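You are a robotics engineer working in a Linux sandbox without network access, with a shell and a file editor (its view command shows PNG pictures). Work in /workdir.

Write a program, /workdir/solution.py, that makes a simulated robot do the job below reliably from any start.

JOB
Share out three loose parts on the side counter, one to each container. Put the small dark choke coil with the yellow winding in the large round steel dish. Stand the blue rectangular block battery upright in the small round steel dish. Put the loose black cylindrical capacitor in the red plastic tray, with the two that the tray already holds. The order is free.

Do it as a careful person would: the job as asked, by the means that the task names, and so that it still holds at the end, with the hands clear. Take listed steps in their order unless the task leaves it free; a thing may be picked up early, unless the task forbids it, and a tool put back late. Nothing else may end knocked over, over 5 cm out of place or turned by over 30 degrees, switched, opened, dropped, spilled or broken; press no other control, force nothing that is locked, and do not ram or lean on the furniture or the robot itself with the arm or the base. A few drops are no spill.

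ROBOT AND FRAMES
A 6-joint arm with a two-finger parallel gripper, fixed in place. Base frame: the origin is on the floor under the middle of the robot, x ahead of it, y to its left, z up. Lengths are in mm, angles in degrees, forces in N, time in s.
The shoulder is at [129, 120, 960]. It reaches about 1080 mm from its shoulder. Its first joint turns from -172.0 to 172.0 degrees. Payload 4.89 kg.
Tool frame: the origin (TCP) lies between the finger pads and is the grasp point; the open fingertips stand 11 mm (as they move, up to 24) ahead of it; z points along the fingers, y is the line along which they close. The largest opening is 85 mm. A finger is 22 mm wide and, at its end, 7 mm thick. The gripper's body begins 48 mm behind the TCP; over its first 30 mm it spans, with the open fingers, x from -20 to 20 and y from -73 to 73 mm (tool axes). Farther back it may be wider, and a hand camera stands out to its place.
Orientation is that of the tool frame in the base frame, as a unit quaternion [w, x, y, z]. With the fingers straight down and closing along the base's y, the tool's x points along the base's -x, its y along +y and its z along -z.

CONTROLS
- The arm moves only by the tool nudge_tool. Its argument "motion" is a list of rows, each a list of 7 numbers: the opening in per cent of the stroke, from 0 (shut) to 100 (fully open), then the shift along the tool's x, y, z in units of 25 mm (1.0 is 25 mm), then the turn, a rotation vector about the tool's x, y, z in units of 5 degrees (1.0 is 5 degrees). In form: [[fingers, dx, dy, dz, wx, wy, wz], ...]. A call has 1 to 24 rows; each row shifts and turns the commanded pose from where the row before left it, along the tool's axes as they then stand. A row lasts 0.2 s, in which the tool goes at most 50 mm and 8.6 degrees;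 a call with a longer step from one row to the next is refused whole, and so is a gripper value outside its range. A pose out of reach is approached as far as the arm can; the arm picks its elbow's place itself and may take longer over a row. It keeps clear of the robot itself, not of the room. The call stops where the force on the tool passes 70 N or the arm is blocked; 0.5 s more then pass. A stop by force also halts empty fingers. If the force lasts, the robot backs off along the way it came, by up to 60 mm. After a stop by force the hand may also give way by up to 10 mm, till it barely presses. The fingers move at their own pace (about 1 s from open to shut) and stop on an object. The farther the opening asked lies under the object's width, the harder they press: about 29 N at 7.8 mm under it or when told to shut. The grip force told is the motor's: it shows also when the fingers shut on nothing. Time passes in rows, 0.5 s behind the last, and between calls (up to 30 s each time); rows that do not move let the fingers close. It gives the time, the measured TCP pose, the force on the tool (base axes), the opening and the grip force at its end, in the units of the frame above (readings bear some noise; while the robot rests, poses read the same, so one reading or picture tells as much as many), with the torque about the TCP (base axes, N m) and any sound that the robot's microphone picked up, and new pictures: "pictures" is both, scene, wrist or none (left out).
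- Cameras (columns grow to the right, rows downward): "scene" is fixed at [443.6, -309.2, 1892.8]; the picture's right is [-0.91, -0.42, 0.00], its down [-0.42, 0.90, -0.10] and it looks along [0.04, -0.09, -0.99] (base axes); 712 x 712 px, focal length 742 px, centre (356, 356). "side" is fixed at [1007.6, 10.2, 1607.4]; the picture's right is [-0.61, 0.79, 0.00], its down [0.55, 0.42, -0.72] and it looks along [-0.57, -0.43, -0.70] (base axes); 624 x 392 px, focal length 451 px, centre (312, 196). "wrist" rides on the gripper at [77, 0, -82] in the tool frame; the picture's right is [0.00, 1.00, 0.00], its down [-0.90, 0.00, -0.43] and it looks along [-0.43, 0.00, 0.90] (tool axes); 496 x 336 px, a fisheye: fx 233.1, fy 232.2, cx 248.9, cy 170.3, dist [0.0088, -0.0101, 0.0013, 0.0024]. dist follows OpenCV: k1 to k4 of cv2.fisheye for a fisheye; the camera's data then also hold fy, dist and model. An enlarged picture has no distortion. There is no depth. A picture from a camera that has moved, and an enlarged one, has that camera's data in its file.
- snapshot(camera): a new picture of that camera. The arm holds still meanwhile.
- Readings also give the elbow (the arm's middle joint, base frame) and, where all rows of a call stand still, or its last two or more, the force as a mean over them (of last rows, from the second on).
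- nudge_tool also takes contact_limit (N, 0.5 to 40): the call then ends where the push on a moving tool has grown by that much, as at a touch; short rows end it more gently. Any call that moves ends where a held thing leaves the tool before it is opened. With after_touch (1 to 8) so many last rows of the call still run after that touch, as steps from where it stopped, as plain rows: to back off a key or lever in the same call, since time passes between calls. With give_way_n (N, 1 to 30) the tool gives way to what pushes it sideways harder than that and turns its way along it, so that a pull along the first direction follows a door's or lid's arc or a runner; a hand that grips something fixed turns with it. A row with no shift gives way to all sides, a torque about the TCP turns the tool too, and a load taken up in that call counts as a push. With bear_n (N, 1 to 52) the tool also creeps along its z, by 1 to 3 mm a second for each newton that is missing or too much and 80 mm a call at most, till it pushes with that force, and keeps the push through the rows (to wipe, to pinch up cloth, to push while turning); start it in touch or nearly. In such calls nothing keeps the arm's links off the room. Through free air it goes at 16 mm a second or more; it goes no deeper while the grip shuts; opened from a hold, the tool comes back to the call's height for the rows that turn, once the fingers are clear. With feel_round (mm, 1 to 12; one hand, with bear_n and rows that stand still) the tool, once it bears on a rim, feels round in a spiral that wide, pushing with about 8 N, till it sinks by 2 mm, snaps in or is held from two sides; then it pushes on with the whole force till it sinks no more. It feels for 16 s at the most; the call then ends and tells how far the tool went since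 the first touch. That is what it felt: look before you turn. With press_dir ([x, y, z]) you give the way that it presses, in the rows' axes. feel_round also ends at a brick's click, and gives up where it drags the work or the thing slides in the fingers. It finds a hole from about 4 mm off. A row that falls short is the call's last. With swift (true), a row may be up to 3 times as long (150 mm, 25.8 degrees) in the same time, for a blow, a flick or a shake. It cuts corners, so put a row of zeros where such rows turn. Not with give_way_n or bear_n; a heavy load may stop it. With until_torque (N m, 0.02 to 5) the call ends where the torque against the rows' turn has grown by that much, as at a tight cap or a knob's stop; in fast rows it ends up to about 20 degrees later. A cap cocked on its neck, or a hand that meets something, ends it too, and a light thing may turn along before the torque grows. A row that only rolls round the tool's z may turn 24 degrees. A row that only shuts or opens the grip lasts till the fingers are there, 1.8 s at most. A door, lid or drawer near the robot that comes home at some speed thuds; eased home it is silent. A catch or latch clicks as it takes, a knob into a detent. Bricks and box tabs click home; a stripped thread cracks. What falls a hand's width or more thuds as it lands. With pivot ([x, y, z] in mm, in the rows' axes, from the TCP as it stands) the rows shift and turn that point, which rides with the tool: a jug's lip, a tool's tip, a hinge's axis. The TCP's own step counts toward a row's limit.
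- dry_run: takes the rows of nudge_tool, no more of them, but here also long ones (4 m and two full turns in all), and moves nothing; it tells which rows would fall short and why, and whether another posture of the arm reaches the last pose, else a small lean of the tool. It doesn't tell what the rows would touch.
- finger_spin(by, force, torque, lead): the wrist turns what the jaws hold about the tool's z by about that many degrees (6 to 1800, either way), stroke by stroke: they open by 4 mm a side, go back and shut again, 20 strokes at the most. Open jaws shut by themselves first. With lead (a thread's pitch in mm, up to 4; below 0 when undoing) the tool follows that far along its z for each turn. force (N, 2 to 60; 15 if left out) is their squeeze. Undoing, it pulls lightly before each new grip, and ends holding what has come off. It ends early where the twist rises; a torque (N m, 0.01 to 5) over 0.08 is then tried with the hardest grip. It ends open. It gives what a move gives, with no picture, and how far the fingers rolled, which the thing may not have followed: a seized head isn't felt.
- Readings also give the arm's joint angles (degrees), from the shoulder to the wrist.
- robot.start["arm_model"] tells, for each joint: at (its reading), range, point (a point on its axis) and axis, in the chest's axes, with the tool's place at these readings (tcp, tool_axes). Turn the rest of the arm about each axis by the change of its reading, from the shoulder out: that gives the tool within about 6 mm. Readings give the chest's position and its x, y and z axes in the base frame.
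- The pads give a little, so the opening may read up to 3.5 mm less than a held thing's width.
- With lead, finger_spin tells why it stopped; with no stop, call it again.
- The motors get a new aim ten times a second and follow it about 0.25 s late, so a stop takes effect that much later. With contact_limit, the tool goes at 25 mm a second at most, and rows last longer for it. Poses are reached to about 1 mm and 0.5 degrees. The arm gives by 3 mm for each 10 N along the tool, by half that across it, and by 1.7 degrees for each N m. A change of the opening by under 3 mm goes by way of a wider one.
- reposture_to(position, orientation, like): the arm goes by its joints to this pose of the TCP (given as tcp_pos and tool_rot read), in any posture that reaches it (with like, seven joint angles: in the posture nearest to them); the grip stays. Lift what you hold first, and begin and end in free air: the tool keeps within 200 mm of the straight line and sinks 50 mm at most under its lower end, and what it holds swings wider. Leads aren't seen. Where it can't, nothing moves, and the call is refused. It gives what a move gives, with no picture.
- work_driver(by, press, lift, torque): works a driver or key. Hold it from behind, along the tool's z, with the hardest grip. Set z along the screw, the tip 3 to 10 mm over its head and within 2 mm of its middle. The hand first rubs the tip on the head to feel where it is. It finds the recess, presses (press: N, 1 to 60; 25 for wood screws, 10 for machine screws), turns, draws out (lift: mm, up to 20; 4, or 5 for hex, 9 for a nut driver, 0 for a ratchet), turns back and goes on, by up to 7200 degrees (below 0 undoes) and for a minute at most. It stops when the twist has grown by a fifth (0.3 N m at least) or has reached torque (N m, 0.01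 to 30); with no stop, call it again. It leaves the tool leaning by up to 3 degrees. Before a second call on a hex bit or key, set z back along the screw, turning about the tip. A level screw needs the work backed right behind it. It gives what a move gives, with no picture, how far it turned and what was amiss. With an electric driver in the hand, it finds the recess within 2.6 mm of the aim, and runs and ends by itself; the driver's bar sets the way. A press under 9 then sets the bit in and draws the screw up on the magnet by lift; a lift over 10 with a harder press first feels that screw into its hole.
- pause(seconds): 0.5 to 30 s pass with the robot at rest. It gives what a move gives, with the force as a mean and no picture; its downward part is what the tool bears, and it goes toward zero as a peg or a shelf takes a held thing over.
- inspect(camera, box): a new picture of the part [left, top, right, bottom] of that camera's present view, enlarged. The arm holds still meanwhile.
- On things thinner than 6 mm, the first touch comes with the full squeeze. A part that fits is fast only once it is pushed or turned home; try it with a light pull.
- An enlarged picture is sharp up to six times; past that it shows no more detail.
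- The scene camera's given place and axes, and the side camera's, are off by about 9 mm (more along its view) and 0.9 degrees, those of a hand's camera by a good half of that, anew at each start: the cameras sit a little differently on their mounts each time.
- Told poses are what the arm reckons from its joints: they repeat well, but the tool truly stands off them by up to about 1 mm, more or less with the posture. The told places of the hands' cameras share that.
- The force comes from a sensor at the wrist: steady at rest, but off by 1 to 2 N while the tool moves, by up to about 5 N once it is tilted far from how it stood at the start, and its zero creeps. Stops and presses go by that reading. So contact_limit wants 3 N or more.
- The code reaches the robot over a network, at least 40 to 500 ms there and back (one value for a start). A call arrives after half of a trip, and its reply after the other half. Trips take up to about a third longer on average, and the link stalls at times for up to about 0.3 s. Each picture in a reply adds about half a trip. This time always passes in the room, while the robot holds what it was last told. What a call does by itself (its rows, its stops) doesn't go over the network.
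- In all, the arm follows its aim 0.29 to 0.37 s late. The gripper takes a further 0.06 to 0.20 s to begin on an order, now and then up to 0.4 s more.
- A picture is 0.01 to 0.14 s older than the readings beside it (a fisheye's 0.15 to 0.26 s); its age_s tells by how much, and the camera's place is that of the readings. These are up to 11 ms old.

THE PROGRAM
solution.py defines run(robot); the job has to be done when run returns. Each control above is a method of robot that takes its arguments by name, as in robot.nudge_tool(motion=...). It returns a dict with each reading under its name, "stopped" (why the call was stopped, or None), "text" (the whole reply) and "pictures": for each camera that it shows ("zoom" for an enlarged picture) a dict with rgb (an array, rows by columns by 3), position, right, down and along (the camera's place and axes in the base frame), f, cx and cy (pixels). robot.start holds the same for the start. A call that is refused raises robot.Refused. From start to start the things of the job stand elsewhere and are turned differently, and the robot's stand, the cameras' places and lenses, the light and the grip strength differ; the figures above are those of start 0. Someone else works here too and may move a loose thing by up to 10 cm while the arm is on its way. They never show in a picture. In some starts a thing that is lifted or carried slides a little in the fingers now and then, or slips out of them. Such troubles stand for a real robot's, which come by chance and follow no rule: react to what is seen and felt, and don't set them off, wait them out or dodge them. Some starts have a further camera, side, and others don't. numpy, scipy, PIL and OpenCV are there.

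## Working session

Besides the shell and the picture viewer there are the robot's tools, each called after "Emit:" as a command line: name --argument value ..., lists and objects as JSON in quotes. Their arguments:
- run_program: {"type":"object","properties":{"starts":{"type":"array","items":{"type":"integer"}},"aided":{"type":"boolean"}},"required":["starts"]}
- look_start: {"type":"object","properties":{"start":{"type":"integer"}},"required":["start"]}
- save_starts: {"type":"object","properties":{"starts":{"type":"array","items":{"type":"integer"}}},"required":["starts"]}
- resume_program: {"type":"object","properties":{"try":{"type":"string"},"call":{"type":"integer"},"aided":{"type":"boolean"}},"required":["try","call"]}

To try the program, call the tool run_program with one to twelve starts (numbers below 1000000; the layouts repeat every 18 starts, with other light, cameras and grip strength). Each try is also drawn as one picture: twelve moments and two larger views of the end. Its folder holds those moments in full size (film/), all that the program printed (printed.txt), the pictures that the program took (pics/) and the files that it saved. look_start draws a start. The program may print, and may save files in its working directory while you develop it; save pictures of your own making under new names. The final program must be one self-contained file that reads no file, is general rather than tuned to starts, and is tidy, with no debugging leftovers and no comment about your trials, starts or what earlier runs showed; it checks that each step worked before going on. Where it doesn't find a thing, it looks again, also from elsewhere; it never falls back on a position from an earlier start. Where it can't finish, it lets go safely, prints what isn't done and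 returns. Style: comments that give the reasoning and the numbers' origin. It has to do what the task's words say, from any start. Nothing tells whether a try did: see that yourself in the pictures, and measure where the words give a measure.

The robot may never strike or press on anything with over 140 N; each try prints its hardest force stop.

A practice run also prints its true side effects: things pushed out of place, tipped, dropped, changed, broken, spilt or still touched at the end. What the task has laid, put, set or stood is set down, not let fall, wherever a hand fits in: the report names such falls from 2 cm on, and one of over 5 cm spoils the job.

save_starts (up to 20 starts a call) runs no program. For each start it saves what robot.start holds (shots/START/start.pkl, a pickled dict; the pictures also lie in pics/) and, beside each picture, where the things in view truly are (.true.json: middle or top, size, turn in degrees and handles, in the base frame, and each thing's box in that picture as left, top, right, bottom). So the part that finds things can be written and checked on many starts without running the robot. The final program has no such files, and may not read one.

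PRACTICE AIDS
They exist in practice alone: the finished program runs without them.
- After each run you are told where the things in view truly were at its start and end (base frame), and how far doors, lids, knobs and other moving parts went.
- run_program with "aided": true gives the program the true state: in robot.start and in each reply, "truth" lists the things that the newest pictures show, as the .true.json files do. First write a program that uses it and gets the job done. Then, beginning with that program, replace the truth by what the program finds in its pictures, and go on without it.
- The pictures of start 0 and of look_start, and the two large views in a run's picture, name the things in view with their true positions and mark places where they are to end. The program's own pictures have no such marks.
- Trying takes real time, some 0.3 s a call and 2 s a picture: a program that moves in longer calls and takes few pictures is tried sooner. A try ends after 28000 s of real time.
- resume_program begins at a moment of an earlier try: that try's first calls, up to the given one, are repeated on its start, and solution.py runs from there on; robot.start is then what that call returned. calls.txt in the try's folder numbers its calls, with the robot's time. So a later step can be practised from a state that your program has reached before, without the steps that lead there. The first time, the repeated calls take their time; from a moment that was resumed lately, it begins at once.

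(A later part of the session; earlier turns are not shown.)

```bash
cd /workdir && cat src/c_cal.py src/d_find.py
```

```text
def match_texture(first, second, reach):
    """Pixel pairs at which two plans of the same square show the same speckles."""
    grains, usable = [], []
    for plan in (first, second):
        logs = plan.logs()
        level = logs.mean(0)
        grains.append(cv2.GaussianBlur(level, (0, 0), 1) - cv2.GaussianBlur(level, (0, 0), 5))
        # Only the counter is flat: leave out whatever is dark or coloured.
        usable.append(plan.seen & (logs.min(0) > -0.6))
    w, pairs = 20, []
    for v, u in itertools.product(range(w + reach, len(level) - w - reach, 24), repeat=2):
        tile = np.s_[v - w:v + w, u - w:u + w]
        if not (usable[0][tile].all() and usable[1][tile].all()):
            continue
        around = grains[1][v - w - reach:v + w + reach, u - w - reach:u + w + reach]
        score = cv2.matchTemplate(around, grains[0][tile], cv2.TM_CCOEFF_NORMED)
        _, peak, _, (a, b) = cv2.minMaxLoc(score)
        if peak > 0.45 and 0 < a < 2 * reach and 0 < b < 2 * reach:
            # A parabola through the peak and its neighbours gives the fraction of a pixel.
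            low, high = score[[b, b - 1], [a - 1, a]], score[[b, b + 1], [a + 1, a]]
            shift = np.array([a, b]) - reach + (low - high) / (2 * (low + high - 2 * peak) - 1e-9)
            pairs.append([(u, v), (u, v) + shift])
    return np.array(pairs, float).reshape(-1, 2, 2)


def calibrate(hand_views, scene_view, centre):
    """Mount errors of the hand and scene cameras (six numbers each) and the counter's height, or None.

    All views show the counter's speckles. The arm's poses are good to 1 mm, so the mount errors
    and the height are those that make the views agree on where each speckle lies.
    """
    def corrected(x):
        return [view.remounted(x[:6]) for view in hand_views] + [scene_view.remounted(x[6:12])]

    def misfit(x):
        views = corrected(x)
        errors = []
        for i, j, first, second in matches:
            points = views[i].lift(first, x[12])
            depth = (points - views[j].eye) @ views[j].axes[:, 2:]
            errors.append(((views[j].project(points) - second) * depth / views[j].focal).ravel())
        return np.concatenate(errors + [x[:12] / spread])

    # A weak pull toward the told mounts: several times their stated errors.
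    spread = np.repeat([20.0, 2.0, 40.0, 4.0], 3)
    x = np.r_[np.zeros(12), centre[2]]
    for reach in (48, 6):
        views, matches = corrected(x), []
        plans = [view.plan(np.r_[centre[:2], x[12]], 220 + reach, 1.0) for view in views]
        for i, j in itertools.combinations(range(len(views)), 2):
            pairs = match_texture(plans[i], plans[j], reach)
            if len(pairs):
                matches.append((i, j, views[i].project(plans[i].lift(pairs[:, 0], x[12])),
                                views[j].project(plans[j].lift(pairs[:, 1], x[12]))))
        # Each picture needs a fair number of matches; a clear counter gives several hundred.
        if len(views) < 5 or any(sum(len(m[2]) for m in matches if k in m[:2]) < 30 for k in range(len(views))):
            return None
        for loss in ('soft_l1', 'cauchy'):
            x = least_squares(misfit, x, loss=loss, f_scale=0.6, x_scale=np.r_[spread, 20]).x
    return x if np.median(abs(misfit(x))) < 0.6 else None


@dataclass(frozen=True, eq=False)
class Kind:
    """A thing's shape: convex pieces with their colours, round its middle, z up as it stands."""
    name: str
    pieces: list        # (colour, corners); the first colour is the one it is sought by
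    rests: list         # the ways in which it can rest, each good for half a turn of yaw
    scale: float = 0.5  # mm a pixel at which it is matched

    @property
    def corners(self):
        return np.vstack([corners for _, corners in self.pieces])


def can(name, radius, height, rests):
    """A black capacitor; its bare metal top takes up three quarters of its width.

    Standing, it is found by that top, so only the lying rests are listed.
    """
    body = np.vstack([circle(radius, -height / 2), circle(radius, height / 2)])
    return Kind(name, [('dark', body), ('pale', circle(0.76 * radius, height / 2))], rests)


UP = np.eye(3)
CHOKE = Kind('choke', [('yellow', block((-12.5, 12.5), (7, 16.5), (-10, 10))),
                       ('yellow', block((-12.5, 12.5), (-7, -16.5), (-10, 10))),
                       ('dark', block((-20, 20), (-7, 7), (-16, 16)))],
             [UP, turn('y', 90), turn('x', 90)])
BATTERY = Kind('battery', [('blue', block((-13, 13), (-8.5, 8.5), (-24, 21))),
                           ('pale', np.vstack([circle(3, z) + (6.3, 0, 0) for z in (21, 24)])),
                           ('pale', np.vstack([circle(3, z) - (6.3, 0, 0) for z in (21, 24)]))],
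               [UP, turn('x', 90), turn('x', -90), turn('y', 90), turn('y', -90)])
CAPACITOR = can('capacitor', 10.5, 30, [turn('x', 90), turn('x', -90)])
OLD_CAPACITOR = can('old capacitor', 7.7, 18, [])
# The tray is a storage bin: two long walls and a back of full height, and a low front.
TRAY = Kind('tray', [('red', block((-74, -70), (-114, 117), (-62.5, 62.5))),
                     ('red', block((70, 74), (-114, 117), (-62.5, 62.5))),
                     ('red', block((-74, 74), (113, 117), (-62.5, 62.5))),
                     ('red', block((-74, 74), (-114, -110), (-62.5, 6))),
                     ('red', block((-74, 74), (-114, 117), (-62.5, -58.5)))],
            [UP, turn('z', 180)], 1.5)


@dataclass(frozen=True)
class Dish:
    name: str
    rim: float          # radius of the rim
    height: float       # of the rim over the counter
    flat: float         # radius of the flat floor
    floor: float        # its height over the counter


SMALL_DISH = Dish('small dish', 45, 18, 32, 4)
LARGE_DISH = Dish('large dish', 74, 40, 62, 14)


@dataclass
class Thing:
    kind: object
    centre: np.ndarray
    axes: np.ndarray
    match: float = 0.0  # how well the picture bore it out, 0 to 1

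    @classmethod
    def resting(cls, kind, rest, floor, x, y, yaw):
        return cls(kind, np.array([x, y, floor - (kind.corners @ rest[2]).min()]), turn('z', yaw) @ rest)

    def place(self, points):
        return points @ self.axes.T + self.centre

    @property
    def corners(self):
        return self.place(self.kind.corners)

    @property
    def upright(self):
        return self.axes[2, 2] > 0.9


def evidence(view, colour):
    """How much each pixel speaks for the colour: 1 for, -1 against, 0 where hidden.

    The limits lie about halfway between the counter and the things, in log brightness: yellow
    lacks 0.8 of blue, the battery has 0.4 more blue than green, the tray 0.4 to 1 more red, and
    cores and capacitors are 0.75 or more darker, where shadows are 0.45. The orange glue gun
    has more red than yellow does and less blue than red does. Black is whatever is darker than
    shadows get, whatever its hue; that takes in the floor of the room.
    """
    r, g, b = logs = view.logs()
    # The shaded inside of the tray is as dim as a dark thing, so a red hue counts as light.
    light = logs.max(0) + np.clip(r - g - 0.3, 0, 0.4)
    value = {'yellow': lambda: np.minimum((g - b - 0.42) / 0.15, (0.42 - r + g) / 0.1),
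             'blue': lambda: (b - np.maximum(g, r) - 0.17) / 0.08,
             'red': lambda: np.minimum((r - g - 0.33) / 0.08, (0.3 - g + b) / 0.1),
             'dark': lambda: np.minimum((-0.55 - light) / 0.15, (0.32 - abs(g - b - 0.1)) / 0.15),
             'black': lambda: (-0.7 - light) / 0.15,
             'pale': lambda: np.minimum(logs.min(0) / 0.3, 0.5)}[colour]()
    return np.clip(value, -1, 1) * view.seen


def paint(view, thing):
    """For each of the thing's colours, the pixels that would show it."""
    colours = list(dict.fromkeys(colour for colour, _ in thing.kind.pieces))
    pieces = [(colour, thing.place(corners)) for colour, corners in thing.kind.pieces]
    canvas = np.zeros(view.seen.shape, np.uint8)
    for colour, corners in sorted(pieces, key=lambda piece: -np.linalg.norm(piece[1].mean(0) - view.eye)):
        view.fill(canvas, corners, 1 + colours.index(colour))
    return {colour: canvas == 1 + i for i, colour in enumerate(colours)}


def surroundings(view, thing, scale):
    """A plan round the thing, with room for a search, and the evidence for its colours."""
    half = 1.35 * np.linalg.norm(thing.kind.corners, axis=1).max() + 20
    plan = view.plan(thing.centre, half, scale)
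    return plan, {colour: evidence(plan, colour) for colour, _ in thing.kind.pieces}


def settle(view, thing):
    """Shifts and turns the thing on its support till it best covers its colours in the view."""
    plan, votes = surroundings(view, thing, thing.kind.scale)
    size = np.linalg.norm(thing.kind.corners[:, :2], axis=1).max()

    def moved(x):
        return Thing(thing.kind, thing.centre + (x[0], x[1], 0), turn('z', np.degrees(x[2] / size)) @ thing.axes)

    def cost(x):
        return -sum(votes[colour][mask].sum() for colour, mask in paint(plan, moved(x)).items())

    step = 4 * thing.kind.scale
    best = minimize(cost, np.zeros(3), method='Nelder-Mead', options=dict(
        initial_simplex=step * np.vstack([np.zeros(3), np.eye(3)]), xatol=step / 20, fatol=np.inf))
    thing = moved(best.x)

    # The match is intersection over union, within 8 pixels of the outline: a piece of a larger
    # thing (a choke's core or blue winding) fails by what sticks out, a smaller thing by what is
    # left bare.
    masks = paint(plan, thing)
    whole = np.any(list(masks.values()), 0)
    masks.pop('pale', None)
    coloured = np.any(list(masks.values()), 0)
    rivals = ('red',) if thing.kind is TRAY else ('black', 'yellow', 'blue')
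    shown = np.any([evidence(plan, colour) > 0 for colour in rivals], 0)
    near = cv2.dilate(whole.astype(np.uint8), disc(8)) > 0
    common = sum((votes[colour][mask] > 0).sum() for colour, mask in masks.items())
    # Too little of it in view proves nothing; the tray is large enough to be known by a third.
    if whole.any() and plan.seen[whole].mean() > (0.3 if thing.kind is TRAY else 0.6):
        thing.match = common / max(((coloured | shown) & near & plan.seen).sum(), 1)
    return thing, -best.fun


def fit(view, kind, spot, floor):
    """The likeliest pose of such a thing near the spot: every rest, every 15 degrees of yaw."""
    scale = 2 * kind.scale
    plan, votes = surroundings(view, Thing.resting(kind, UP, floor, *spot[:2], 0), scale)
    reach = len(plan.seen) // 6
    votes = {colour: np.pad(vote, reach) for colour, vote in votes.items()}
    starts = []
    for rest in kind.rests:
        tries = []
        for yaw in range(0, 180, 15):
            thing = Thing.resting(kind, rest, floor, *spot[:2], yaw)
            score = sum(cv2.matchTemplate(votes[colour], mask.astype(np.float32), cv2.TM_CCORR)
                        for colour, mask in paint(plan, thing).items())
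            _, peak, _, (u, v) = cv2.minMaxLoc(score)
            thing.centre += (scale * (u - reach), scale * (reach - v), 0)
            tries.append((peak, thing))
        starts.append(max(tries, key=lambda entry: entry[0]))
    top = max(peak for peak, _ in starts)
    results = [settle(view, thing) for peak, thing in starts if peak >= top - 0.25 * abs(top)]
    return max(results, key=lambda result: result[1])[0]


def blobs(view, kind, z):
    """Spots on the level z where the kind's colour gathers over about the area it would."""
    scale = 2 * kind.scale
    plan = view.plan(*view.field(z), scale)
    mask = (evidence(plan, kind.pieces[0][0]) > 0).astype(np.uint8)
    area = np.prod(np.ptp(kind.corners, axis=0)[:2]) / scale ** 2
    spots = []
    # Each patch counts as it is, and again joined to those within 16 pixels: a winding shows as
    # two halves, and a capacitor's ring may be broken.
    for image in (cv2.morphologyEx(mask, cv2.MORPH_CLOSE, disc(8)), mask):
        for outline in cv2.findContours(image, cv2.RETR_LIST, cv2.CHAIN_APPROX_SIMPLE)[0]:
            hull = cv2.moments(cv2.convexHull(outline))
            if 0.1 < hull['m00'] / area < 8:
                spot = plan.lift((hull['m10'] / hull['m00'], hull['m01'] / hull['m00']), z)
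                if all(np.linalg.norm(spot - other) > 12 * scale for other in spots):
                    spots.append(spot)
    return spots


def rings(plan, radius, order, contrast):
    """For each pixel, the share of a circle round it (radius in pixels) that is a radial edge.

    Order 1 wants a bright inside; order 2 takes light-to-dark and dark-to-light edges alike.
    Edges whose Sobel slope of log brightness is under `contrast` fade out.
    """
    level = cv2.GaussianBlur(plan.logs().mean(0), (0, 0), 0.8)
    slope = cv2.Sobel(level, cv2.CV_32F, 1, 0) + 1j * cv2.Sobel(level, cv2.CV_32F, 0, 1)
    seen = cv2.erode(plan.seen.astype(np.uint8), disc(3))
    edges = (-slope / np.hypot(abs(slope), contrast)) ** order * seen
    span = np.arange(-int(radius) - 5, int(radius) + 6)
    offset = span + 1j * span[:, None]
    ring = np.exp(-0.5 * (abs(offset) - radius) ** 2)
    ring /= ring.sum()
    radial = ring * np.exp(1j * order * np.angle(offset))

    def along(image, weights):
        return cv2.filter2D(image.astype(np.float32), -1, weights, borderType=cv2.BORDER_CONSTANT)

    # Up to three tenths of the circle may be hidden.
    return (along(edges.real, radial.real) + along(edges.imag, radial.imag)) / np.maximum(along(seen, ring), 0.7)


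def peaks(score, least):
    """Column, row and value of each local maximum above `least`."""
    return [(u, v, score[v, u]) for v, u in np.argwhere((score > least) & (score == cv2.dilate(score, disc(8))))]


def find_dishes(view, dish, counter):
    """Steel has the counter's colour, so a dish is found by its rim."""
    centre, half = view.field(counter + dish.height)
    plan = view.plan(centre, half, 1.0)
    return [Thing(dish, plan.lift((u, v), centre[2]) - (0, 0, dish.height), UP, score)
            for u, v, score in peaks(rings(plan, dish.rim, 2, 0.15), 0.25)]


def find_standing_cans(view, kind, counter, floor_at):
    """A standing capacitor shows from any side above as a bright disc, of its size, edged with black."""
    radius, height = kind.pieces[1][1][0, 0], np.ptp(kind.corners[:, 2])
    plan = view.plan(*view.field(counter + height), kind.scale)
    found = []
    for u, v, score in peaks(rings(plan, radius / kind.scale, 1, 0.6), 0.4):
        floor = floor_at(plan.lift((u, v), counter + height))
        found.append(Thing(kind, plan.lift((u, v), floor + height) - (0, 0, height / 2), UP, score))
    return found


def find_bench(view, centre):
    """The outline of the bench top: the largest bright patch, as the floor round it is dark."""
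    plan = view.plan(centre, 900, 5.0)
    bright = cv2.morphologyEx(((plan.logs().max(0) > -0.45) & plan.seen).astype(np.uint8), cv2.MORPH_OPEN, disc(5))
    labels = cv2.connectedComponents(bright)[1]
    pixels = np.argwhere(labels == 1 + np.bincount(labels.ravel())[1:].argmax())[:, ::-1]
    return cv2.convexHull(plan.lift(pixels, centre[2])[:, :2].astype(np.float32))
```

```bash
cd /workdir && cat src/e_hand.py src/y_test.py src/z_debug.py
```

```text
# A pose is (x, y, z, yaw, tilt) of the TCP. The fingers always close along a level line: yaw turns
# the hand about the vertical, and a positive tilt raises the camera's side.
UPWARD = np.array([0, 0, 1.0, 0, 0])
HAND_EYE = np.array([77.0, 0, -82])


def orient(yaw, tilt):
    return turn('z', yaw) @ np.diag([-1.0, 1.0, -1.0]) @ turn('y', tilt)


def carried(points, pose):
    """Points of the tool frame, in the base frame."""
    return points @ orient(*pose[3:]).T + pose[:3]


def tip_ahead(gap):
    """The fingers swing on 57 mm links: the tips lead the TCP by 11 mm open and 24 mm shut."""
    return np.sqrt(57 ** 2 - (gap / 2 - 6) ** 2) - 32.7


def finger_pieces(gap):
    """Pads, their backs, the linkages and the palm as convex pieces in the tool frame."""
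    face, tip = gap / 2, tip_ahead(gap)
    side = [block((-11, 11), (face, face + 7.5), (tip, tip - 38)),
            block((-8, 8), (face + 7, face + 14), (tip - 6, tip - 38)),
            np.vstack([block((-18, 18), (face, face + 24), (tip - 38,)),
                       block((-18, 18), (face + 32,), (tip - 44,)),
                       block((-18, 18), (10, 62 + gap / 8), (-68, -90))])]
    return side + [piece * (1, -1, 1) for piece in side] + [block((-20, 20), (-21, 21), (-48, -90))]


def edge_points(pieces):
    """Points about 5 mm apart on the edges and diagonals of convex pieces."""
    points = np.vstack([np.linspace(a, b, int(np.linalg.norm(a - b) / 5) + 2)
                        for piece in pieces for a, b in itertools.combinations(piece, 2)
                        if (abs(a - b) < 1e-6).any()])
    # Of the points that share a 5 mm cell, a corner is kept before any other.
    points = np.vstack([*pieces, points])
    return points[np.unique(np.round(points / 5), axis=0, return_index=True)[1]]


@functools.lru_cache(maxsize=None)
def hand_points(gap):
    camera, bracket = block((62, 98), (-17, 17), (-82, -114)), block((38, 62), (-10, 10), (-103,))
    socket = block((-54, -30), (-18, 18), (-83, -120))
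    barrel = [circle(40, z) for z in (-100, -120, -150, -180)]
    return np.vstack([edge_points(finger_pieces(gap) + [camera, bracket, socket]), *barrel])


class Obstacles:
    """What stands on the counter, as a map of heights with 1 mm cells."""
    HALF = 650

    def __init__(self, centre):
        self.origin, self.counter = centre[:2] - self.HALF, centre[2]
        self.tops = np.zeros((2 * self.HALF,) * 2, np.uint8)
        self.layers = None

    def cells(self, points):
        return np.clip(np.round(points[..., :2] - self.origin), 0, 2 * self.HALF - 1).astype(np.int32)

    def add(self, thing):
        tops = np.zeros_like(self.tops)
        if isinstance(thing.kind, Dish):
            dish, middle = thing.kind, tuple(self.cells(thing.centre).tolist())
            cv2.circle(tops, middle, dish.rim + 1, dish.height, -1)
            cv2.circle(tops, middle, (dish.rim + dish.flat) // 2, (dish.height + dish.floor) // 2, -1)
            cv2.circle(tops, middle, dish.flat, 0, -1)
        else:
            # The tray's floor is left out, and its low front counts as a full wall.
            pieces = [corners for _, corners in thing.kind.pieces[:4]]
            top = int(thing.corners[:, 2].max() - self.counter + 0.5)
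            for corners in pieces:
                cv2.fillConvexPoly(tops, cv2.convexHull(self.cells(thing.place(corners))), top)
        self.tops = np.maximum(self.tops, tops)

    def add_spots(self, points, height):
        u, v = self.cells(points).T
        self.tops[v, u] = np.maximum(self.tops[v, u], height)

    def clearance(self, points):
        """The least distance of each set of points (last but one axis) from any obstacle.

        Obstacles are solid down to the counter, so this also holds for the way straight up.
        """
        if self.layers is None:
            self.layers = [(cv2.distanceTransform((self.tops < top).astype(np.uint8), cv2.DIST_L2, 5),
                            self.counter + top) for top in np.unique(self.tops)[1:]]
        cells = self.cells(points)
        index = cells[..., 1] * 2 * self.HALF + cells[..., 0]
        least = np.full(points.shape[:-2], 1e6)
        for distance, top in self.layers:
            squares = distance.ravel()[index] ** 2 + np.maximum(points[..., 2] - top, 0) ** 2
            least = np.minimum(least, squares.min(-1))
        return np.sqrt(least)


class Arm:
    def __init__(self, robot):
        self.robot, self.reading = robot, robot.start
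        self.model = {key: np.array(value) for key, value in robot.start['arm_model'].items()}
        self.opening = 85.0

    @property
    def gap(self):
        return self.reading['finger_gap']

    @property
    def axes(self):
        return Rotation.from_quat(np.roll(self.reading['tool_rot'], -1)).as_matrix()

    @property
    def pose(self):
        axes, joints = self.axes, self.reading['joint angles']
        yaw = np.degrees(np.arctan2(-axes[0, 1], axes[1, 1]))
        # Yaw is counted on through whole turns, as the first and last joints tell, so that a move
        # between two reachable poses never winds the wrist into its stop.
        yaw += 360 * round((joints[0] - joints[-1] - yaw) / 360)
        return np.r_[self.reading['tcp_pos'], yaw, np.degrees(np.arctan2(axes[2, 0], -axes[2, 2]))]

    def forward(self, joints):
        """TCP, tool axes, and a point and the direction of each joint's axis, in the base frame."""
        model, lines = self.model, []
        rot, shift = np.array(self.reading['chest axes']).T, np.array(self.reading['chest position'])
        for angle, point, axis in zip(np.radians(joints - model['at']), model['point'], model['axis']):
            lines.append((rot @ point + shift, rot @ axis))
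            step = cv2.Rodrigues(axis * angle)[0]
            rot, shift = rot @ step, shift + rot @ (point - step @ point)
        return rot @ model['tcp'] + shift, rot @ model['tool_axes'].T, *np.array(lines).transpose(1, 0, 2)

    def links(self, pose):
        """Points along forearm and wrist at the pose; None unless it is comfortably in reach."""
        joints = np.array(self.reading['joint angles'], float)
        joints[-1] -= pose[3] - self.pose[3]
        goal, (low, high) = orient(*pose[3:]), self.model['range'].T
        for _ in range(16):
            tcp, axes, points, directions = self.forward(joints)
            # A radian of orientation weighs like 300 mm of position.
            miss = np.r_[pose[:3] - tcp, 300 * cv2.Rodrigues(goal @ axes.T)[0].ravel()]
            if np.linalg.norm(miss) < 1:
                break
            jacobian = np.c_[np.cross(directions, tcp - points), 300 * directions].T
            step = np.degrees(np.linalg.lstsq(jacobian, miss, rcond=1e-4)[0])
            joints = np.clip(joints + step * min(1, 25 / abs(step).max()), low, high)
        else:
            return None
        # Keep 12 degrees off each stop (so off a stretched elbow) and 30 off a flat wrist.
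        if np.minimum(joints - low, high - joints)[high > low].min() < 12 or not 30 < joints[5] < 150:
            return None
        chain = [*points[3:6], points[6] - 100 * axes[:, 2]]
        return np.vstack([np.linspace(a, b, 8) for a, b in zip(chain, chain[1:])])

    def send(self, rows, **options):
        motion = [[self.opening / 0.85, *map(float, row)] for row in rows]
        self.reading = self.robot.nudge_tool(motion=motion, pictures='none', **options)
        return bool(self.reading['stopped'])

    def fingers(self, opening):
        self.opening = float(np.clip(opening, 0, 85))
        self.send(np.zeros((2, 6)))

    def glide(self, goal, step, **options):
        """Goes straight to the pose, by `step` mm a row at most. Tells whether it was stopped."""
        for _ in range(10):
            start, position, axes = self.pose, self.pose[:3], self.axes
            way = goal - start
            lean = Rotation.from_matrix(orient(*start[3:]).T @ axes).as_rotvec()
            angle = np.linalg.norm(way[3:]) + np.degrees(np.linalg.norm(lean))
            count = int(max(np.linalg.norm(way[:3]) / step, angle / 7.5)) + 1
            # Free moves ease in and out, so that nothing held is jerked and the arm ends at rest.
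            pace = np.ones(count) if options else np.r_[0.35, 0.7, np.ones(count - 1), 0.6, 0.25]
            shares, rows = (np.cumsum(pace) / pace.sum())[:24], []
            for share in shares:
                pose = start + share * way
                turned = orient(*pose[3:]) @ Rotation.from_rotvec((1 - share) * lean).as_matrix()
                rows.append(np.r_[axes.T @ (pose[:3] - position) / 25,
                                  Rotation.from_matrix(axes.T @ turned).as_rotvec(degrees=True) / 5])
                position, axes = pose[:3], turned
            if self.send(rows, **options):
                # Word of a slip may come a call late; once the hand is open it is of no concern.
                if self.opening == 0 or 'left the tool' not in self.reading['stopped']:
                    return True
            elif abs(self.pose - pose).max() > 6:
                break
            elif len(pace) <= 24:
                return False
        raise Trouble('the arm fell short of its aim')

    def move(self, goal, step=35):
        if abs(goal - self.pose).max() > 2 and self.glide(goal, step):
            raise Trouble(f'a move was stopped: {self.reading["stopped"]}')

    def feel(self, goal, step):
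        """A slow move that ends at a touch of 4 N (the sensor wanders by 2). Tells whether it did."""
        return self.glide(goal, step, contact_limit=4)



# ---- practice harness: upsets parts on purpose ----
_MODE = {}
_pick = Job.pick
_count = {k: 0 for k in HOMES}
def _pick2(self, part, grasp, planner):
    n = _count[part.kind]; _count[part.kind] += 1
    if n == 0 and HARNESS == 'lay':
        # pick leaning one way, put down leaning the other way
        rng = np.random.default_rng(int(abs(part.centre[0]) * 10))
        opts = [(w + rng.uniform(0, 6), g) for w, g in planner.grasps(part, HOMES[part.kind]) if g.pose[4] == 45 and g.room > 8 and g.pose[2] > 825 - 12 * (part.kind is not BATTERY)]
        for w, g in sorted(opts, key=lambda o: -o[0]):
            p2 = g.pose.copy(); p2[4] = -45
            load = g.load @ orient(*p2[3:]).T
            p2[:3] = np.r_[part.centre[:2] - load.mean(0)[:2], self.counter.height - load[:, 2].min()]
            pts = np.vstack([hand_points(g.width + 12), g.load])
            if planner.works_at(g.pose) and planner.works_at(p2) and planner.obstacles.clearance(carried(pts, p2)) > 6:
                _pick(self, part, g, planner)
                self.travel(planner, p2 + 60 * UPWARD)
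                self.arm.feel(p2 - 5 * UPWARD, 3); self.arm.fingers(g.width + 12); self.held = None
                self.arm.move(self.arm.pose + 50 * UPWARD, 10)
                raise Trouble('TEST laid down')
        print('TEST no way to lay', part.kind.name)
    _pick(self, part, grasp, planner)
Job.pick = _pick2
_set = Job.set_down
_dropped = set()
def _set2(self, pose):
    kind, grasp = self.held
    if HARNESS == 'topple' and kind is BATTERY and kind not in _dropped:
        _dropped.add(kind)
        self.arm.move(pose + np.array([0, 0, 20, 0, 35]), 10); self.arm.fingers(grasp.width + 14); self.arm.move(self.arm.pose + 40 * UPWARD); self.arm.fingers(0)
        self.check_hold()
    if HARNESS == 'drop' and kind not in _dropped:
        _dropped.add(kind)
        self.arm.move(pose + 60 * UPWARD, 10); self.arm.fingers(grasp.width + 8); self.arm.move(self.arm.pose + 30 * UPWARD); self.arm.fingers(0)
        self.check_hold()
    _set(self, pose)
Job.set_down = _set2


# ---- development only ----
import pickle, time
_LOG = open('log.txt', 'w'); _SHOTS = []
def _log(*a): print(*a, file=_LOG, flush=True)
def _r(p): return np.round(p, 1).tolist()
def _t(t): return f'{t.kind.name}@{_r(t.centre)} yaw {np.degrees(np.arctan2(t.axes[1,0],t.axes[0,0])):.0f} z{_r(t.axes[:,2])} m{t.match:.2f}'
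def _wrap(cls, name, after):
    old = getattr(cls, name)
    def new(self, *a, **k):
        t0 = time.process_time()
        try:
            out = old(self, *a, **k)
        except Trouble as e:
            _log('  !', name, e); raise
        after(self, out, time.process_time() - t0, *a, **k); return out
    setattr(cls, name, new)
_wrap(Arm, 'glide', lambda s, o, dt, goal, step, **k: _log('    go', _r(goal), 'err', _r(s.pose - goal), 'STOP' if o else '', 'gap', s.gap, 'F', s.reading['wrist_force'], 't', s.reading['time_s'], (s.reading['stopped'] or '')[:70], [l for l in s.reading['text'].split('\n') if 'sound' in l or 'heard' in l] or ''))
_wrap(Counter, 'candidates', lambda s, o, dt, view, kind: _log('  cand', len(_SHOTS) - 1, kind.name, f'{dt:.1f}s', *[_t(t) for t in o]) if o else None)
_wrap(Planner, 'grasp', lambda s, o, dt, part, h: _log('PLAN', part.kind.name, h and h.name, *([_r(o.pose), o.width, o.opening, o.swing, f'room {o.room:.1f}'] if o else ['NONE']), f'{dt:.1f}s'))
_wrap(Planner, 'place', lambda s, o, dt, g, h: _log('  place', h and h.name, round(o[0], 1), None if o[1] is None else _r(o[1]), f'{dt:.1f}s'))
_wrap(Planner, 'path', lambda s, o, dt, *a: _log('  path', len(o), f'{dt:.1f}s') if dt > 1 or len(o) > 3 else None)
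_wrap(Job, 'picture', lambda s, o, dt, *a: _SHOTS.append(dict(rgb=o.rgb, seen=o.seen, eye=o.eye, axes=o.axes, focal=o.focal, middle=o.middle, cam=a[0], held=bool(s.held), t=s.arm.reading['time_s'], height=s.counter.height)))
_wrap(Job, 'calibrate', lambda s, o, dt: _log('CAL', _r(s.counter.centre), _r(s.mount_errors['wrist']), _r(s.mount_errors['scene']), f'{dt:.1f}s'))
_wrap(Job, 'survey', lambda s, o, dt, k: _log('SURVEY', f'{dt:.1f}s', 'missing', [m.name for m in o], *['\n   ' + _t(t) for t in [*s.counter.things.values(), *s.counter.old_capacitors]]))
_wrap(Job, 'examine', lambda s, o, dt, k: _log('EXAMINE', _t(o), 'home' if k in HOMES and s.counter.is_home(o) else '', len(s.counter.clutter)))
_wrap(Job, 'pick', lambda s, o, dt, *a: _log('PICKED', s.arm.gap))
_wrap(Job, 'set_down', lambda s, o, dt, *a: _log('SET'))
_settle = settle
def settle(view, thing):
    out = _settle(view, thing)
    if thing.match: _log('  settle', len(_SHOTS) - 1, _t(out[0]), _r(out[0].centre - thing.centre))
    return out
_run = run
def run(robot):
    try:
        _run(robot)
    finally:
        pickle.dump(_SHOTS, open('views.pkl', 'wb'))
```

```bash
cd /workdir && sed -n 1,330p src/f_job.py
```

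```text
HOMES = {BATTERY: SMALL_DISH, CAPACITOR: TRAY, CHOKE: LARGE_DISH}
COUNTER_GUESS = 790.0   # bench height; only the first guess of the calibration, which measures it
TRAY_FLOOR = 4.0        # thickness of the tray's floor
CLUTTER_HEIGHT = 36     # no other thing that lies about is higher (the glue gun is the highest)
OVERHEAD = 175.0        # TCP over the counter at which the tips pass 25 mm over the tray
PEDESTAL = 330.0        # a TCP nearer to the robot's middle brings the hand up against its stand
ASIDE = np.array([480.0, 100.0, 1150.0, 0.0, 0.0])    # ahead of the robot, off the side counter
BEST_SIGHT = np.array([-0.21, 0, 0.978])    # 12 degrees off the tool's z: clear of the fingers
GOOD_MATCH = 0.6        # right things match by 0.7 to 0.95, look-alikes by under 0.55
STILL_THERE = 0.4       # from close by, a label or a sheen may take a match down to 0.55
GOOD_TOP = 0.78         # a capacitor's top scores 0.85 to 0.95, other bright spots under 0.72
GOOD_RIM = 0.55         # a dish's rim scores 0.6 to 0.85, other round edges up to 0.5
ENOUGH_ROOM = 12.0      # clearance beyond which a grasp is no safer
TRIES = 10              # for each part; slips and moves by others seldom cost more than three
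SLIDE = 18.0            # how far a part may slide down in the fingers and still be held


@dataclass
class Grasp:
    pose: np.ndarray    # of the tool at the pick
    width: float        # of the part between the pads
    opening: float      # of the fingers on the way down
    swing: float        # change of tilt between pick and place
    load: np.ndarray    # the part's corners in the tool frame
    room: float


class Counter:
    """What is known of the things on the counter, and how pictures bring it up to date."""

    def __init__(self, centre, outline=None):
        self.centre, self.height, self.outline = centre, centre[2], outline
        self.things = {}                    # by kind
        self.backdrop = None                # the first overview, less the three parts
        self.upset = set()                  # the kinds that may have fallen over
        self.old_capacitors = []
        self.clutter = np.zeros((0, 3))     # spots that other things cover, round the last close look

    def container_at(self, point):
        """The container whose outline holds the point, if any."""
        for kind in (SMALL_DISH, LARGE_DISH, TRAY):
            if kind in self.things:
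                x, y, _ = (point - self.things[kind].centre) @ self.things[kind].axes
                if (abs(x) < 70 and abs(y) < 112) if kind is TRAY else np.hypot(x, y) < kind.rim - 5:
                    return kind
        return None

    def floor_at(self, point):
        kind = self.container_at(point)
        return self.height + (0 if kind is None else TRAY_FLOOR if kind is TRAY else kind.floor)

    def is_home(self, part):
        if self.container_at(part.centre) is not HOMES[part.kind]:
            return False
        # The battery's foot (16 mm to a corner) has to be on the dish's flat floor.
        off = np.linalg.norm((part.centre - self.things[HOMES[part.kind]].centre)[:2])
        return part.kind is not BATTERY or (part.upright and off < SMALL_DISH.flat - 12)

    def walls_between(self, eye, point):
        """The tray's walls that have the eye on one side and the point on the other."""
        tray = self.things.get(TRAY)
        if tray is None:
            return []
        ends = (np.array([eye, point]) - tray.centre) @ tray.axes
        return [tray.place(wall) for (_, wall), across in zip(TRAY.pieces, (0, 0, 1, 1))
                if np.prod(ends[:, across] - wall[:, across].mean()) < 0]

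    def on_bench(self, point, margin=-30):
        """Whether the point is that far inside the bench's outline; the tray may jut out a little."""
        return cv2.pointPolygonTest(self.outline, (float(point[0]), float(point[1])), True) > margin

    def candidates(self, view, kind):
        """Things of the kind on the bench that the view bears out well."""
        if isinstance(kind, Dish):
            return [dish for dish in find_dishes(view, kind, self.height)
                    if dish.match > GOOD_RIM and self.on_bench(dish.centre)]
        if kind in (CAPACITOR, OLD_CAPACITOR):
            found = [thing for thing in find_standing_cans(view, kind, self.height, self.floor_at)
                     if thing.match > GOOD_TOP and self.on_bench(thing.centre)]
            # Lying, it is a mere dark patch, so it is sought that way only where it may have fallen.
            if found or kind not in self.upset:
                return found
        spots = filter(self.on_bench, blobs(view, kind, self.height + np.ptp(kind.corners[:, 2]) / 2))
        if kind is TRAY:
            found = [fit(view, kind, spot, self.height) for spot in spots]
        else:
            found = [fit(view.without(self.walls_between(view.eye, spot)), kind, spot, self.floor_at(spot))
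                     for spot in spots]
        return [thing for thing in found if thing.match > GOOD_MATCH and (kind is not CAPACITOR or self.is_new(thing))]

    def is_new(self, thing):
        """Whether the place was clear at first, which tells a fallen capacitor from a plug or a core."""
        covered = self.backdrop.mask([thing.corners], 0)
        return (covered.any() and (evidence(self.backdrop, 'dark')[covered] > 0).mean() < 0.25
                and all(np.linalg.norm(thing.centre - other.centre) > 18
                        for other in [*self.old_capacitors, *map(self.things.get, (CHOKE, BATTERY))] if other))

    @staticmethod
    def doubt(thing):
        """A standing part shows more to know it by (bright top, terminals) than a lying one."""
        return -thing.match - (0.3 if thing.kind is CAPACITOR else 0.1) * thing.upright

    def update(self, views, kind):
        """Notes where the views show the thing; tells whether they do."""
        found = [thing for view in views for thing in self.candidates(view, kind)]
        if found:
            self.things[kind] = min(found, key=self.doubt)
        return bool(found)

    def track(self, view, thing):
        """The thing as a view from close by shows it, taken to rest as it did."""
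        if isinstance(thing.kind, Dish):
            found = find_dishes(view, thing.kind, self.height)
        elif thing.kind is TRAY:
            found = [settle(view, thing)[0]]
        else:
            view = view.without(self.walls_between(view.eye, thing.centre))
            found = (find_standing_cans(view, CAPACITOR, self.height, self.floor_at)
                     if thing.kind is CAPACITOR and thing.upright else [settle(view, thing)[0]])
        return min(found, key=self.doubt, default=Thing(thing.kind, thing.centre, thing.axes))

    def update_tray_contents(self, view):
        """Notes the two smaller capacitors that the tray holds."""
        found = [thing for thing in self.candidates(view, OLD_CAPACITOR) if self.container_at(thing.centre) is TRAY]
        self.old_capacitors = sorted(found, key=self.doubt)[:2]

    def update_clutter(self, view, part):
        """Notes whatever dark or coloured lies round the part and is none of the known things."""
        plan = view.plan(np.r_[part.centre[:2], self.height], 150, 1.0)
        dark = evidence(plan, 'dark') > 0
        # A dark thing has a sharp edge; the shade beside the tray is as dark, but fades slowly.
        level = cv2.GaussianBlur(plan.logs().mean(0), (0, 0), 1)
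        sharp = cv2.dilate(level, disc(3)) - level > 0.3
        marked = (dark & sharp) | (evidence(plan, 'yellow') > 0) | (evidence(plan, 'blue') > 0)
        # What is dark over more than 60 mm is no thing but the depth beyond the counter's edge.
        depth = cv2.morphologyEx((dark | ~plan.seen).astype(np.uint8), cv2.MORPH_OPEN, disc(30))
        known = [part.corners]
        for kind, thing in self.things.items():
            if isinstance(kind, Dish):
                known.append(thing.place(np.vstack([circle(kind.rim, kind.height), circle(kind.flat)])))
            elif kind is TRAY:
                known.append(thing.corners)
        marked &= (cv2.dilate(depth, disc(2)) == 0) & ~plan.mask(known, 4)
        marked = cv2.morphologyEx(marked.astype(np.uint8), cv2.MORPH_OPEN, np.ones((2, 2), np.uint8))
        self.clutter = plan.lift(np.argwhere(marked)[:, ::-1], self.height)

    def obstacles(self, but=None):
        obstacles = Obstacles(self.centre)
        for thing in [*self.things.values(), *self.old_capacitors]:
            if thing.kind is not but:
                obstacles.add(thing)
        obstacles.add_spots(self.clutter, CLUTTER_HEIGHT)
        return obstacles


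class Planner:
    """Chooses poses and paths that the arm reaches with room to spare."""

    def __init__(self, arm, counter, but=None):
        self.arm, self.counter, self.obstacles = arm, counter, counter.obstacles(but)

    def reaches(self, pose):
        """The links are 60 mm in radius; they keep 15 mm more from things and from the counter."""
        links = self.arm.links(pose) if np.linalg.norm(pose[:2]) > PEDESTAL else None
        return (links is not None and self.obstacles.clearance(links) > 75
                and links[:, 2].min() > self.counter.height + CLUTTER_HEIGHT + 75)

    def works_at(self, pose):
        """In reach, and so is the way up from there, which is longer beside or inside the tray."""
        points = carried(hand_points(40), pose) * (1, 1, 0) + (0, 0, self.counter.height + 100)
        rise = 160 if self.obstacles.clearance(points) < 30 else 80
        return self.reaches(pose) and self.reaches(pose + rise * UPWARD)

    def yaws(self, first, step):
        """Yaws `step` apart within the wrist's range, which is half a turn each way of the arm's heading."""
        heading = self.arm.reading['joint angles'][0]
        yaws = first % step + step * np.arange(-400 // step, 400 // step)
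        return yaws[abs(yaws - heading) < 200]

    def turning_cost(self, yaw):
        return abs(yaw - self.arm.pose[3]) / 100

    def viewpoint(self, eye, target):
        """A pose that puts the hand camera at the eye, with the target well inside its picture.

        An eye that is out of reach is drawn in toward the robot.
        """
        options = []
        for inward, yaw, tilt in itertools.product((0, 0.06, 0.12), self.yaws(0, 20), (-15, 0, 15, 30)):
            axes, place = orient(yaw, tilt), eye * (1 - inward, 1 - inward, 1)
            sight = axes.T @ (target - place) / np.linalg.norm(target - place)
            astray = np.degrees(np.arccos(np.clip(sight @ BEST_SIGHT, -1, 1)))
            if astray < 35:
                cost = 100 * inward + astray / 10 + self.turning_cost(yaw)
                options.append((cost, np.r_[place - axes @ HAND_EYE, yaw, tilt]))
        for _, pose in sorted(options, key=lambda option: option[0]):
            pose[2] = max(pose[2], self.counter.height + OVERHEAD)
            if self.reaches(pose):
                return pose
        raise Blocked('there is no view of the place within reach')

    def holds(self, part, home):
        """Yaw, tilt, swing and the point between the pads for each way to pinch the part."""
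        level = next(axis for axis in part.axes.T if abs(axis[2]) < 0.5)
        step = 15 if part.kind is CAPACITOR and part.upright else 90
        tilts = (0, -15, 15, -25, 25, -35, 35, 45, 55)
        for yaw in self.yaws(np.degrees(np.arctan2(level[1], level[0])), step):
            along = part.axes[:, 2] @ orient(yaw, 0)[:, 0]
            if part.kind is not BATTERY or part.upright:
                yield from ((yaw, tilt, 0, part.centre) for tilt in tilts)
            elif abs(along) > 0.5 and home is None:
                # Lying in a dish, it may be clear of the rim only toward one end.
                yield from ((yaw, tilt, 0, part.centre + offset * part.axes[:, 2])
                            for tilt in tilts for offset in (0, -8, 8, -16, 16))
            elif abs(along) > 0.5 and self.counter.container_at(part.centre) is None:
                # To stand it up, pinch across it with the hand leaning one way and put it down
                # with the hand leaning the other way, a quarter turn on, terminals up.
                yield from ((yaw, tilt, 90 * np.sign(along), part.centre + 4 * part.axes[:, 2])
                            for tilt in ((-45, -35) if along > 0 else (45, 55)))

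    def grasps(self, part, home):
        """All grasps of the part, each with its worth in mm of clearance."""
        floor, top = part.corners[:, 2].min(), part.corners[:, 2].max()
        # A deep bite (of the pad's middle under the top) leaves the part more room to slide, and
        # more play between the open fingers forgives more error; less of either has its cost.
        for (yaw, tilt, swing, centre), (bite, bite_cost), (play, play_cost) in itertools.product(
                self.holds(part, home), ((20, 0), (9, 3)), ((16, 0), (9, 3))):
            axes = orient(yaw, tilt)
            width = round(np.ptp(part.corners @ axes[:, 1]))
            # The pad's middle is 9 mm behind the tip; its lowest corner stays 4 mm off the floor.
            lowest = floor + 4 + 9 * abs(axes[2, 2]) + 11 * abs(axes[2, 0])
            pad = np.r_[centre[:2], max(top - bite, lowest)]
            pose = np.r_[pad - (tip_ahead(width) - 9) * axes[:, 2], yaw, tilt]
            room = float(self.obstacles.clearance(carried(hand_points(width + play), pose)))
            hidden = self.is_hidden(part, carried(HAND_EYE, self.hover(part, pose)))
            worth = (min(room, ENOUGH_ROOM) - bite_cost - play_cost - 4 * hidden - abs(tilt) / 15 - width / 20
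                     - np.linalg.norm(centre - part.centre) / 5 - self.turning_cost(yaw))
            yield worth, Grasp(pose, width, width + play, swing, (part.corners - pose[:3]) @ axes, room)

    @staticmethod
    def hover(part, pose):
        """Straight above the grasp, with the fingertips 25 mm over the part."""
        return pose + (part.corners[:, 2].max() + 50 - pose[2]) * UPWARD

    def is_hidden(self, part, eye):
        """Whether the line of sight to the part's middle runs through a wall of the tray."""
        line = np.linspace(part.centre, eye, 100)
        u, v = self.obstacles.cells(line).T
        tops = self.obstacles.tops[v, u]
        return bool(((tops > 100) & (line[:, 2] < self.counter.height + tops + 10)).any())

    def grasp(self, part, home):
        """The grasp that is best for picking and placing together, or None."""
        best, best_worth, places = None, -np.inf, {}
        for worth, grasp in sorted(self.grasps(part, home), key=lambda option: -option[0]):
            if worth + ENOUGH_ROOM < best_worth:
                break
            if grasp.room < 1.5 or not self.works_at(grasp.pose):
                continue
            key = (grasp.width, grasp.swing, round(grasp.pose[2]), grasp.pose[4])
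            if key not in places:
                places[key] = self.place(grasp, home)[0]
            if worth + places[key] > best_worth:
                best, best_worth = grasp, worth + places[key]
        return best

    def spots(self, home, origin):
        """Places for a part's foot, each with its cost: in the container, the middle is best.

        With no container, they lie on open counter within the last close look round the origin.
        """
        counter = self.counter
        if home is None:
            spots = np.array([spot for spot in block(*[np.linspace(-90, 90, 7)] * 2, (counter.height,)) + (*origin[:2], 0)
                              if counter.on_bench(spot, 60) and counter.container_at(spot) is None]).reshape(-1, 3)
            return spots, np.maximum(70 - self.obstacles.clearance(spots[:, None]), 0) / 5
        container, leeway = counter.things[home], {SMALL_DISH: 8, LARGE_DISH: 30, TRAY: 48}[home]
        shifts = block(*[np.linspace(-1, 1, 9 if home is TRAY else 5)] * 2, (0,))
        shifts = shifts[np.linalg.norm(shifts, axis=1) <= 1]
        spots = container.place(leeway * shifts)
        spots[:, 2] = counter.floor_at(container.centre)
        return spots, 3 * np.linalg.norm(shifts, axis=1)

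    def place(self, grasp, home):
        """The best pose in which to set the held part down, with its worth."""
        spots, costs = self.spots(home, grasp.pose)
        points = np.vstack([hand_points(grasp.width + 12), grasp.load])
        # The yaws are counted from the tray's, so that some lie exactly along its walls.
        x, y, _ = self.counter.things[TRAY].axes[:, 0] if home is TRAY else (1, 0, 0)
        tilt, options = grasp.pose[4] + grasp.swing, []
        for yaw in self.yaws(np.degrees(np.arctan2(y, x)), 15):
            axes = orient(yaw, tilt)
            load = grasp.load @ axes.T
            foot = np.r_[(load.min(0) + load.max(0))[:2] / 2, load[:, 2].min()]
            rooms = self.obstacles.clearance((spots - foot)[:, None] + points @ axes.T)
            options += [(min(room, ENOUGH_ROOM) - cost - self.turning_cost(yaw), np.r_[spot - foot, yaw, tilt])
                        for spot, cost, room in zip(spots, costs, rooms) if room > 4]
        for worth, pose in sorted(options, key=lambda option: -option[0]):
            if self.works_at(pose):
                return worth, pose
        return -np.inf, None

    def path(self, goal, points):
        """Up, across and down to the goal, with the points 30 mm over everything on the way.

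        Where the straight way across leaves the arm's reach, it bends in toward the robot.
        """
        start = self.arm.pose
        lowest = self.counter.height + CLUTTER_HEIGHT + 30
        for inward, level in itertools.product((0, 0.1, 0.2, 0.3), min(start[2], goal[2]) + np.arange(0, 260, 10)):
            first, last = (pose + max(level - pose[2], 0) * UPWARD for pose in (start, goal))
            bend = (first + last) / 2 * (1 - inward, 1 - inward, 1, 1, 1)
            poses = np.vstack([np.linspace(first, bend, 15), np.linspace(bend, last, 15)])
            swept = np.vstack([carried(points, pose) for pose in poses])
            if (swept[:, 2].min() > lowest and self.obstacles.clearance(swept) > 30
                    and all(self.reaches(pose) for pose in poses[:2:-3])):
                return [first, bend, last, goal] if inward else [first, last, goal]
        raise Blocked('there is no free way there')


class Job:
    def __init__(self, robot):
        self.robot, self.arm = robot, Arm(robot)
        self.mount_errors = {'wrist': np.zeros(6), 'scene': np.zeros(6)}
        self.counter = Counter(np.array([*ASIDE[:2], COUNTER_GUESS]))
        self.held = None            # (kind, grasp) while the fingers are round a part
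        self.fallen = set()         # the kinds that slipped and have not been set down since
        self.undone = list(HOMES)   # the kinds not yet seen in their places, in the order of work
```

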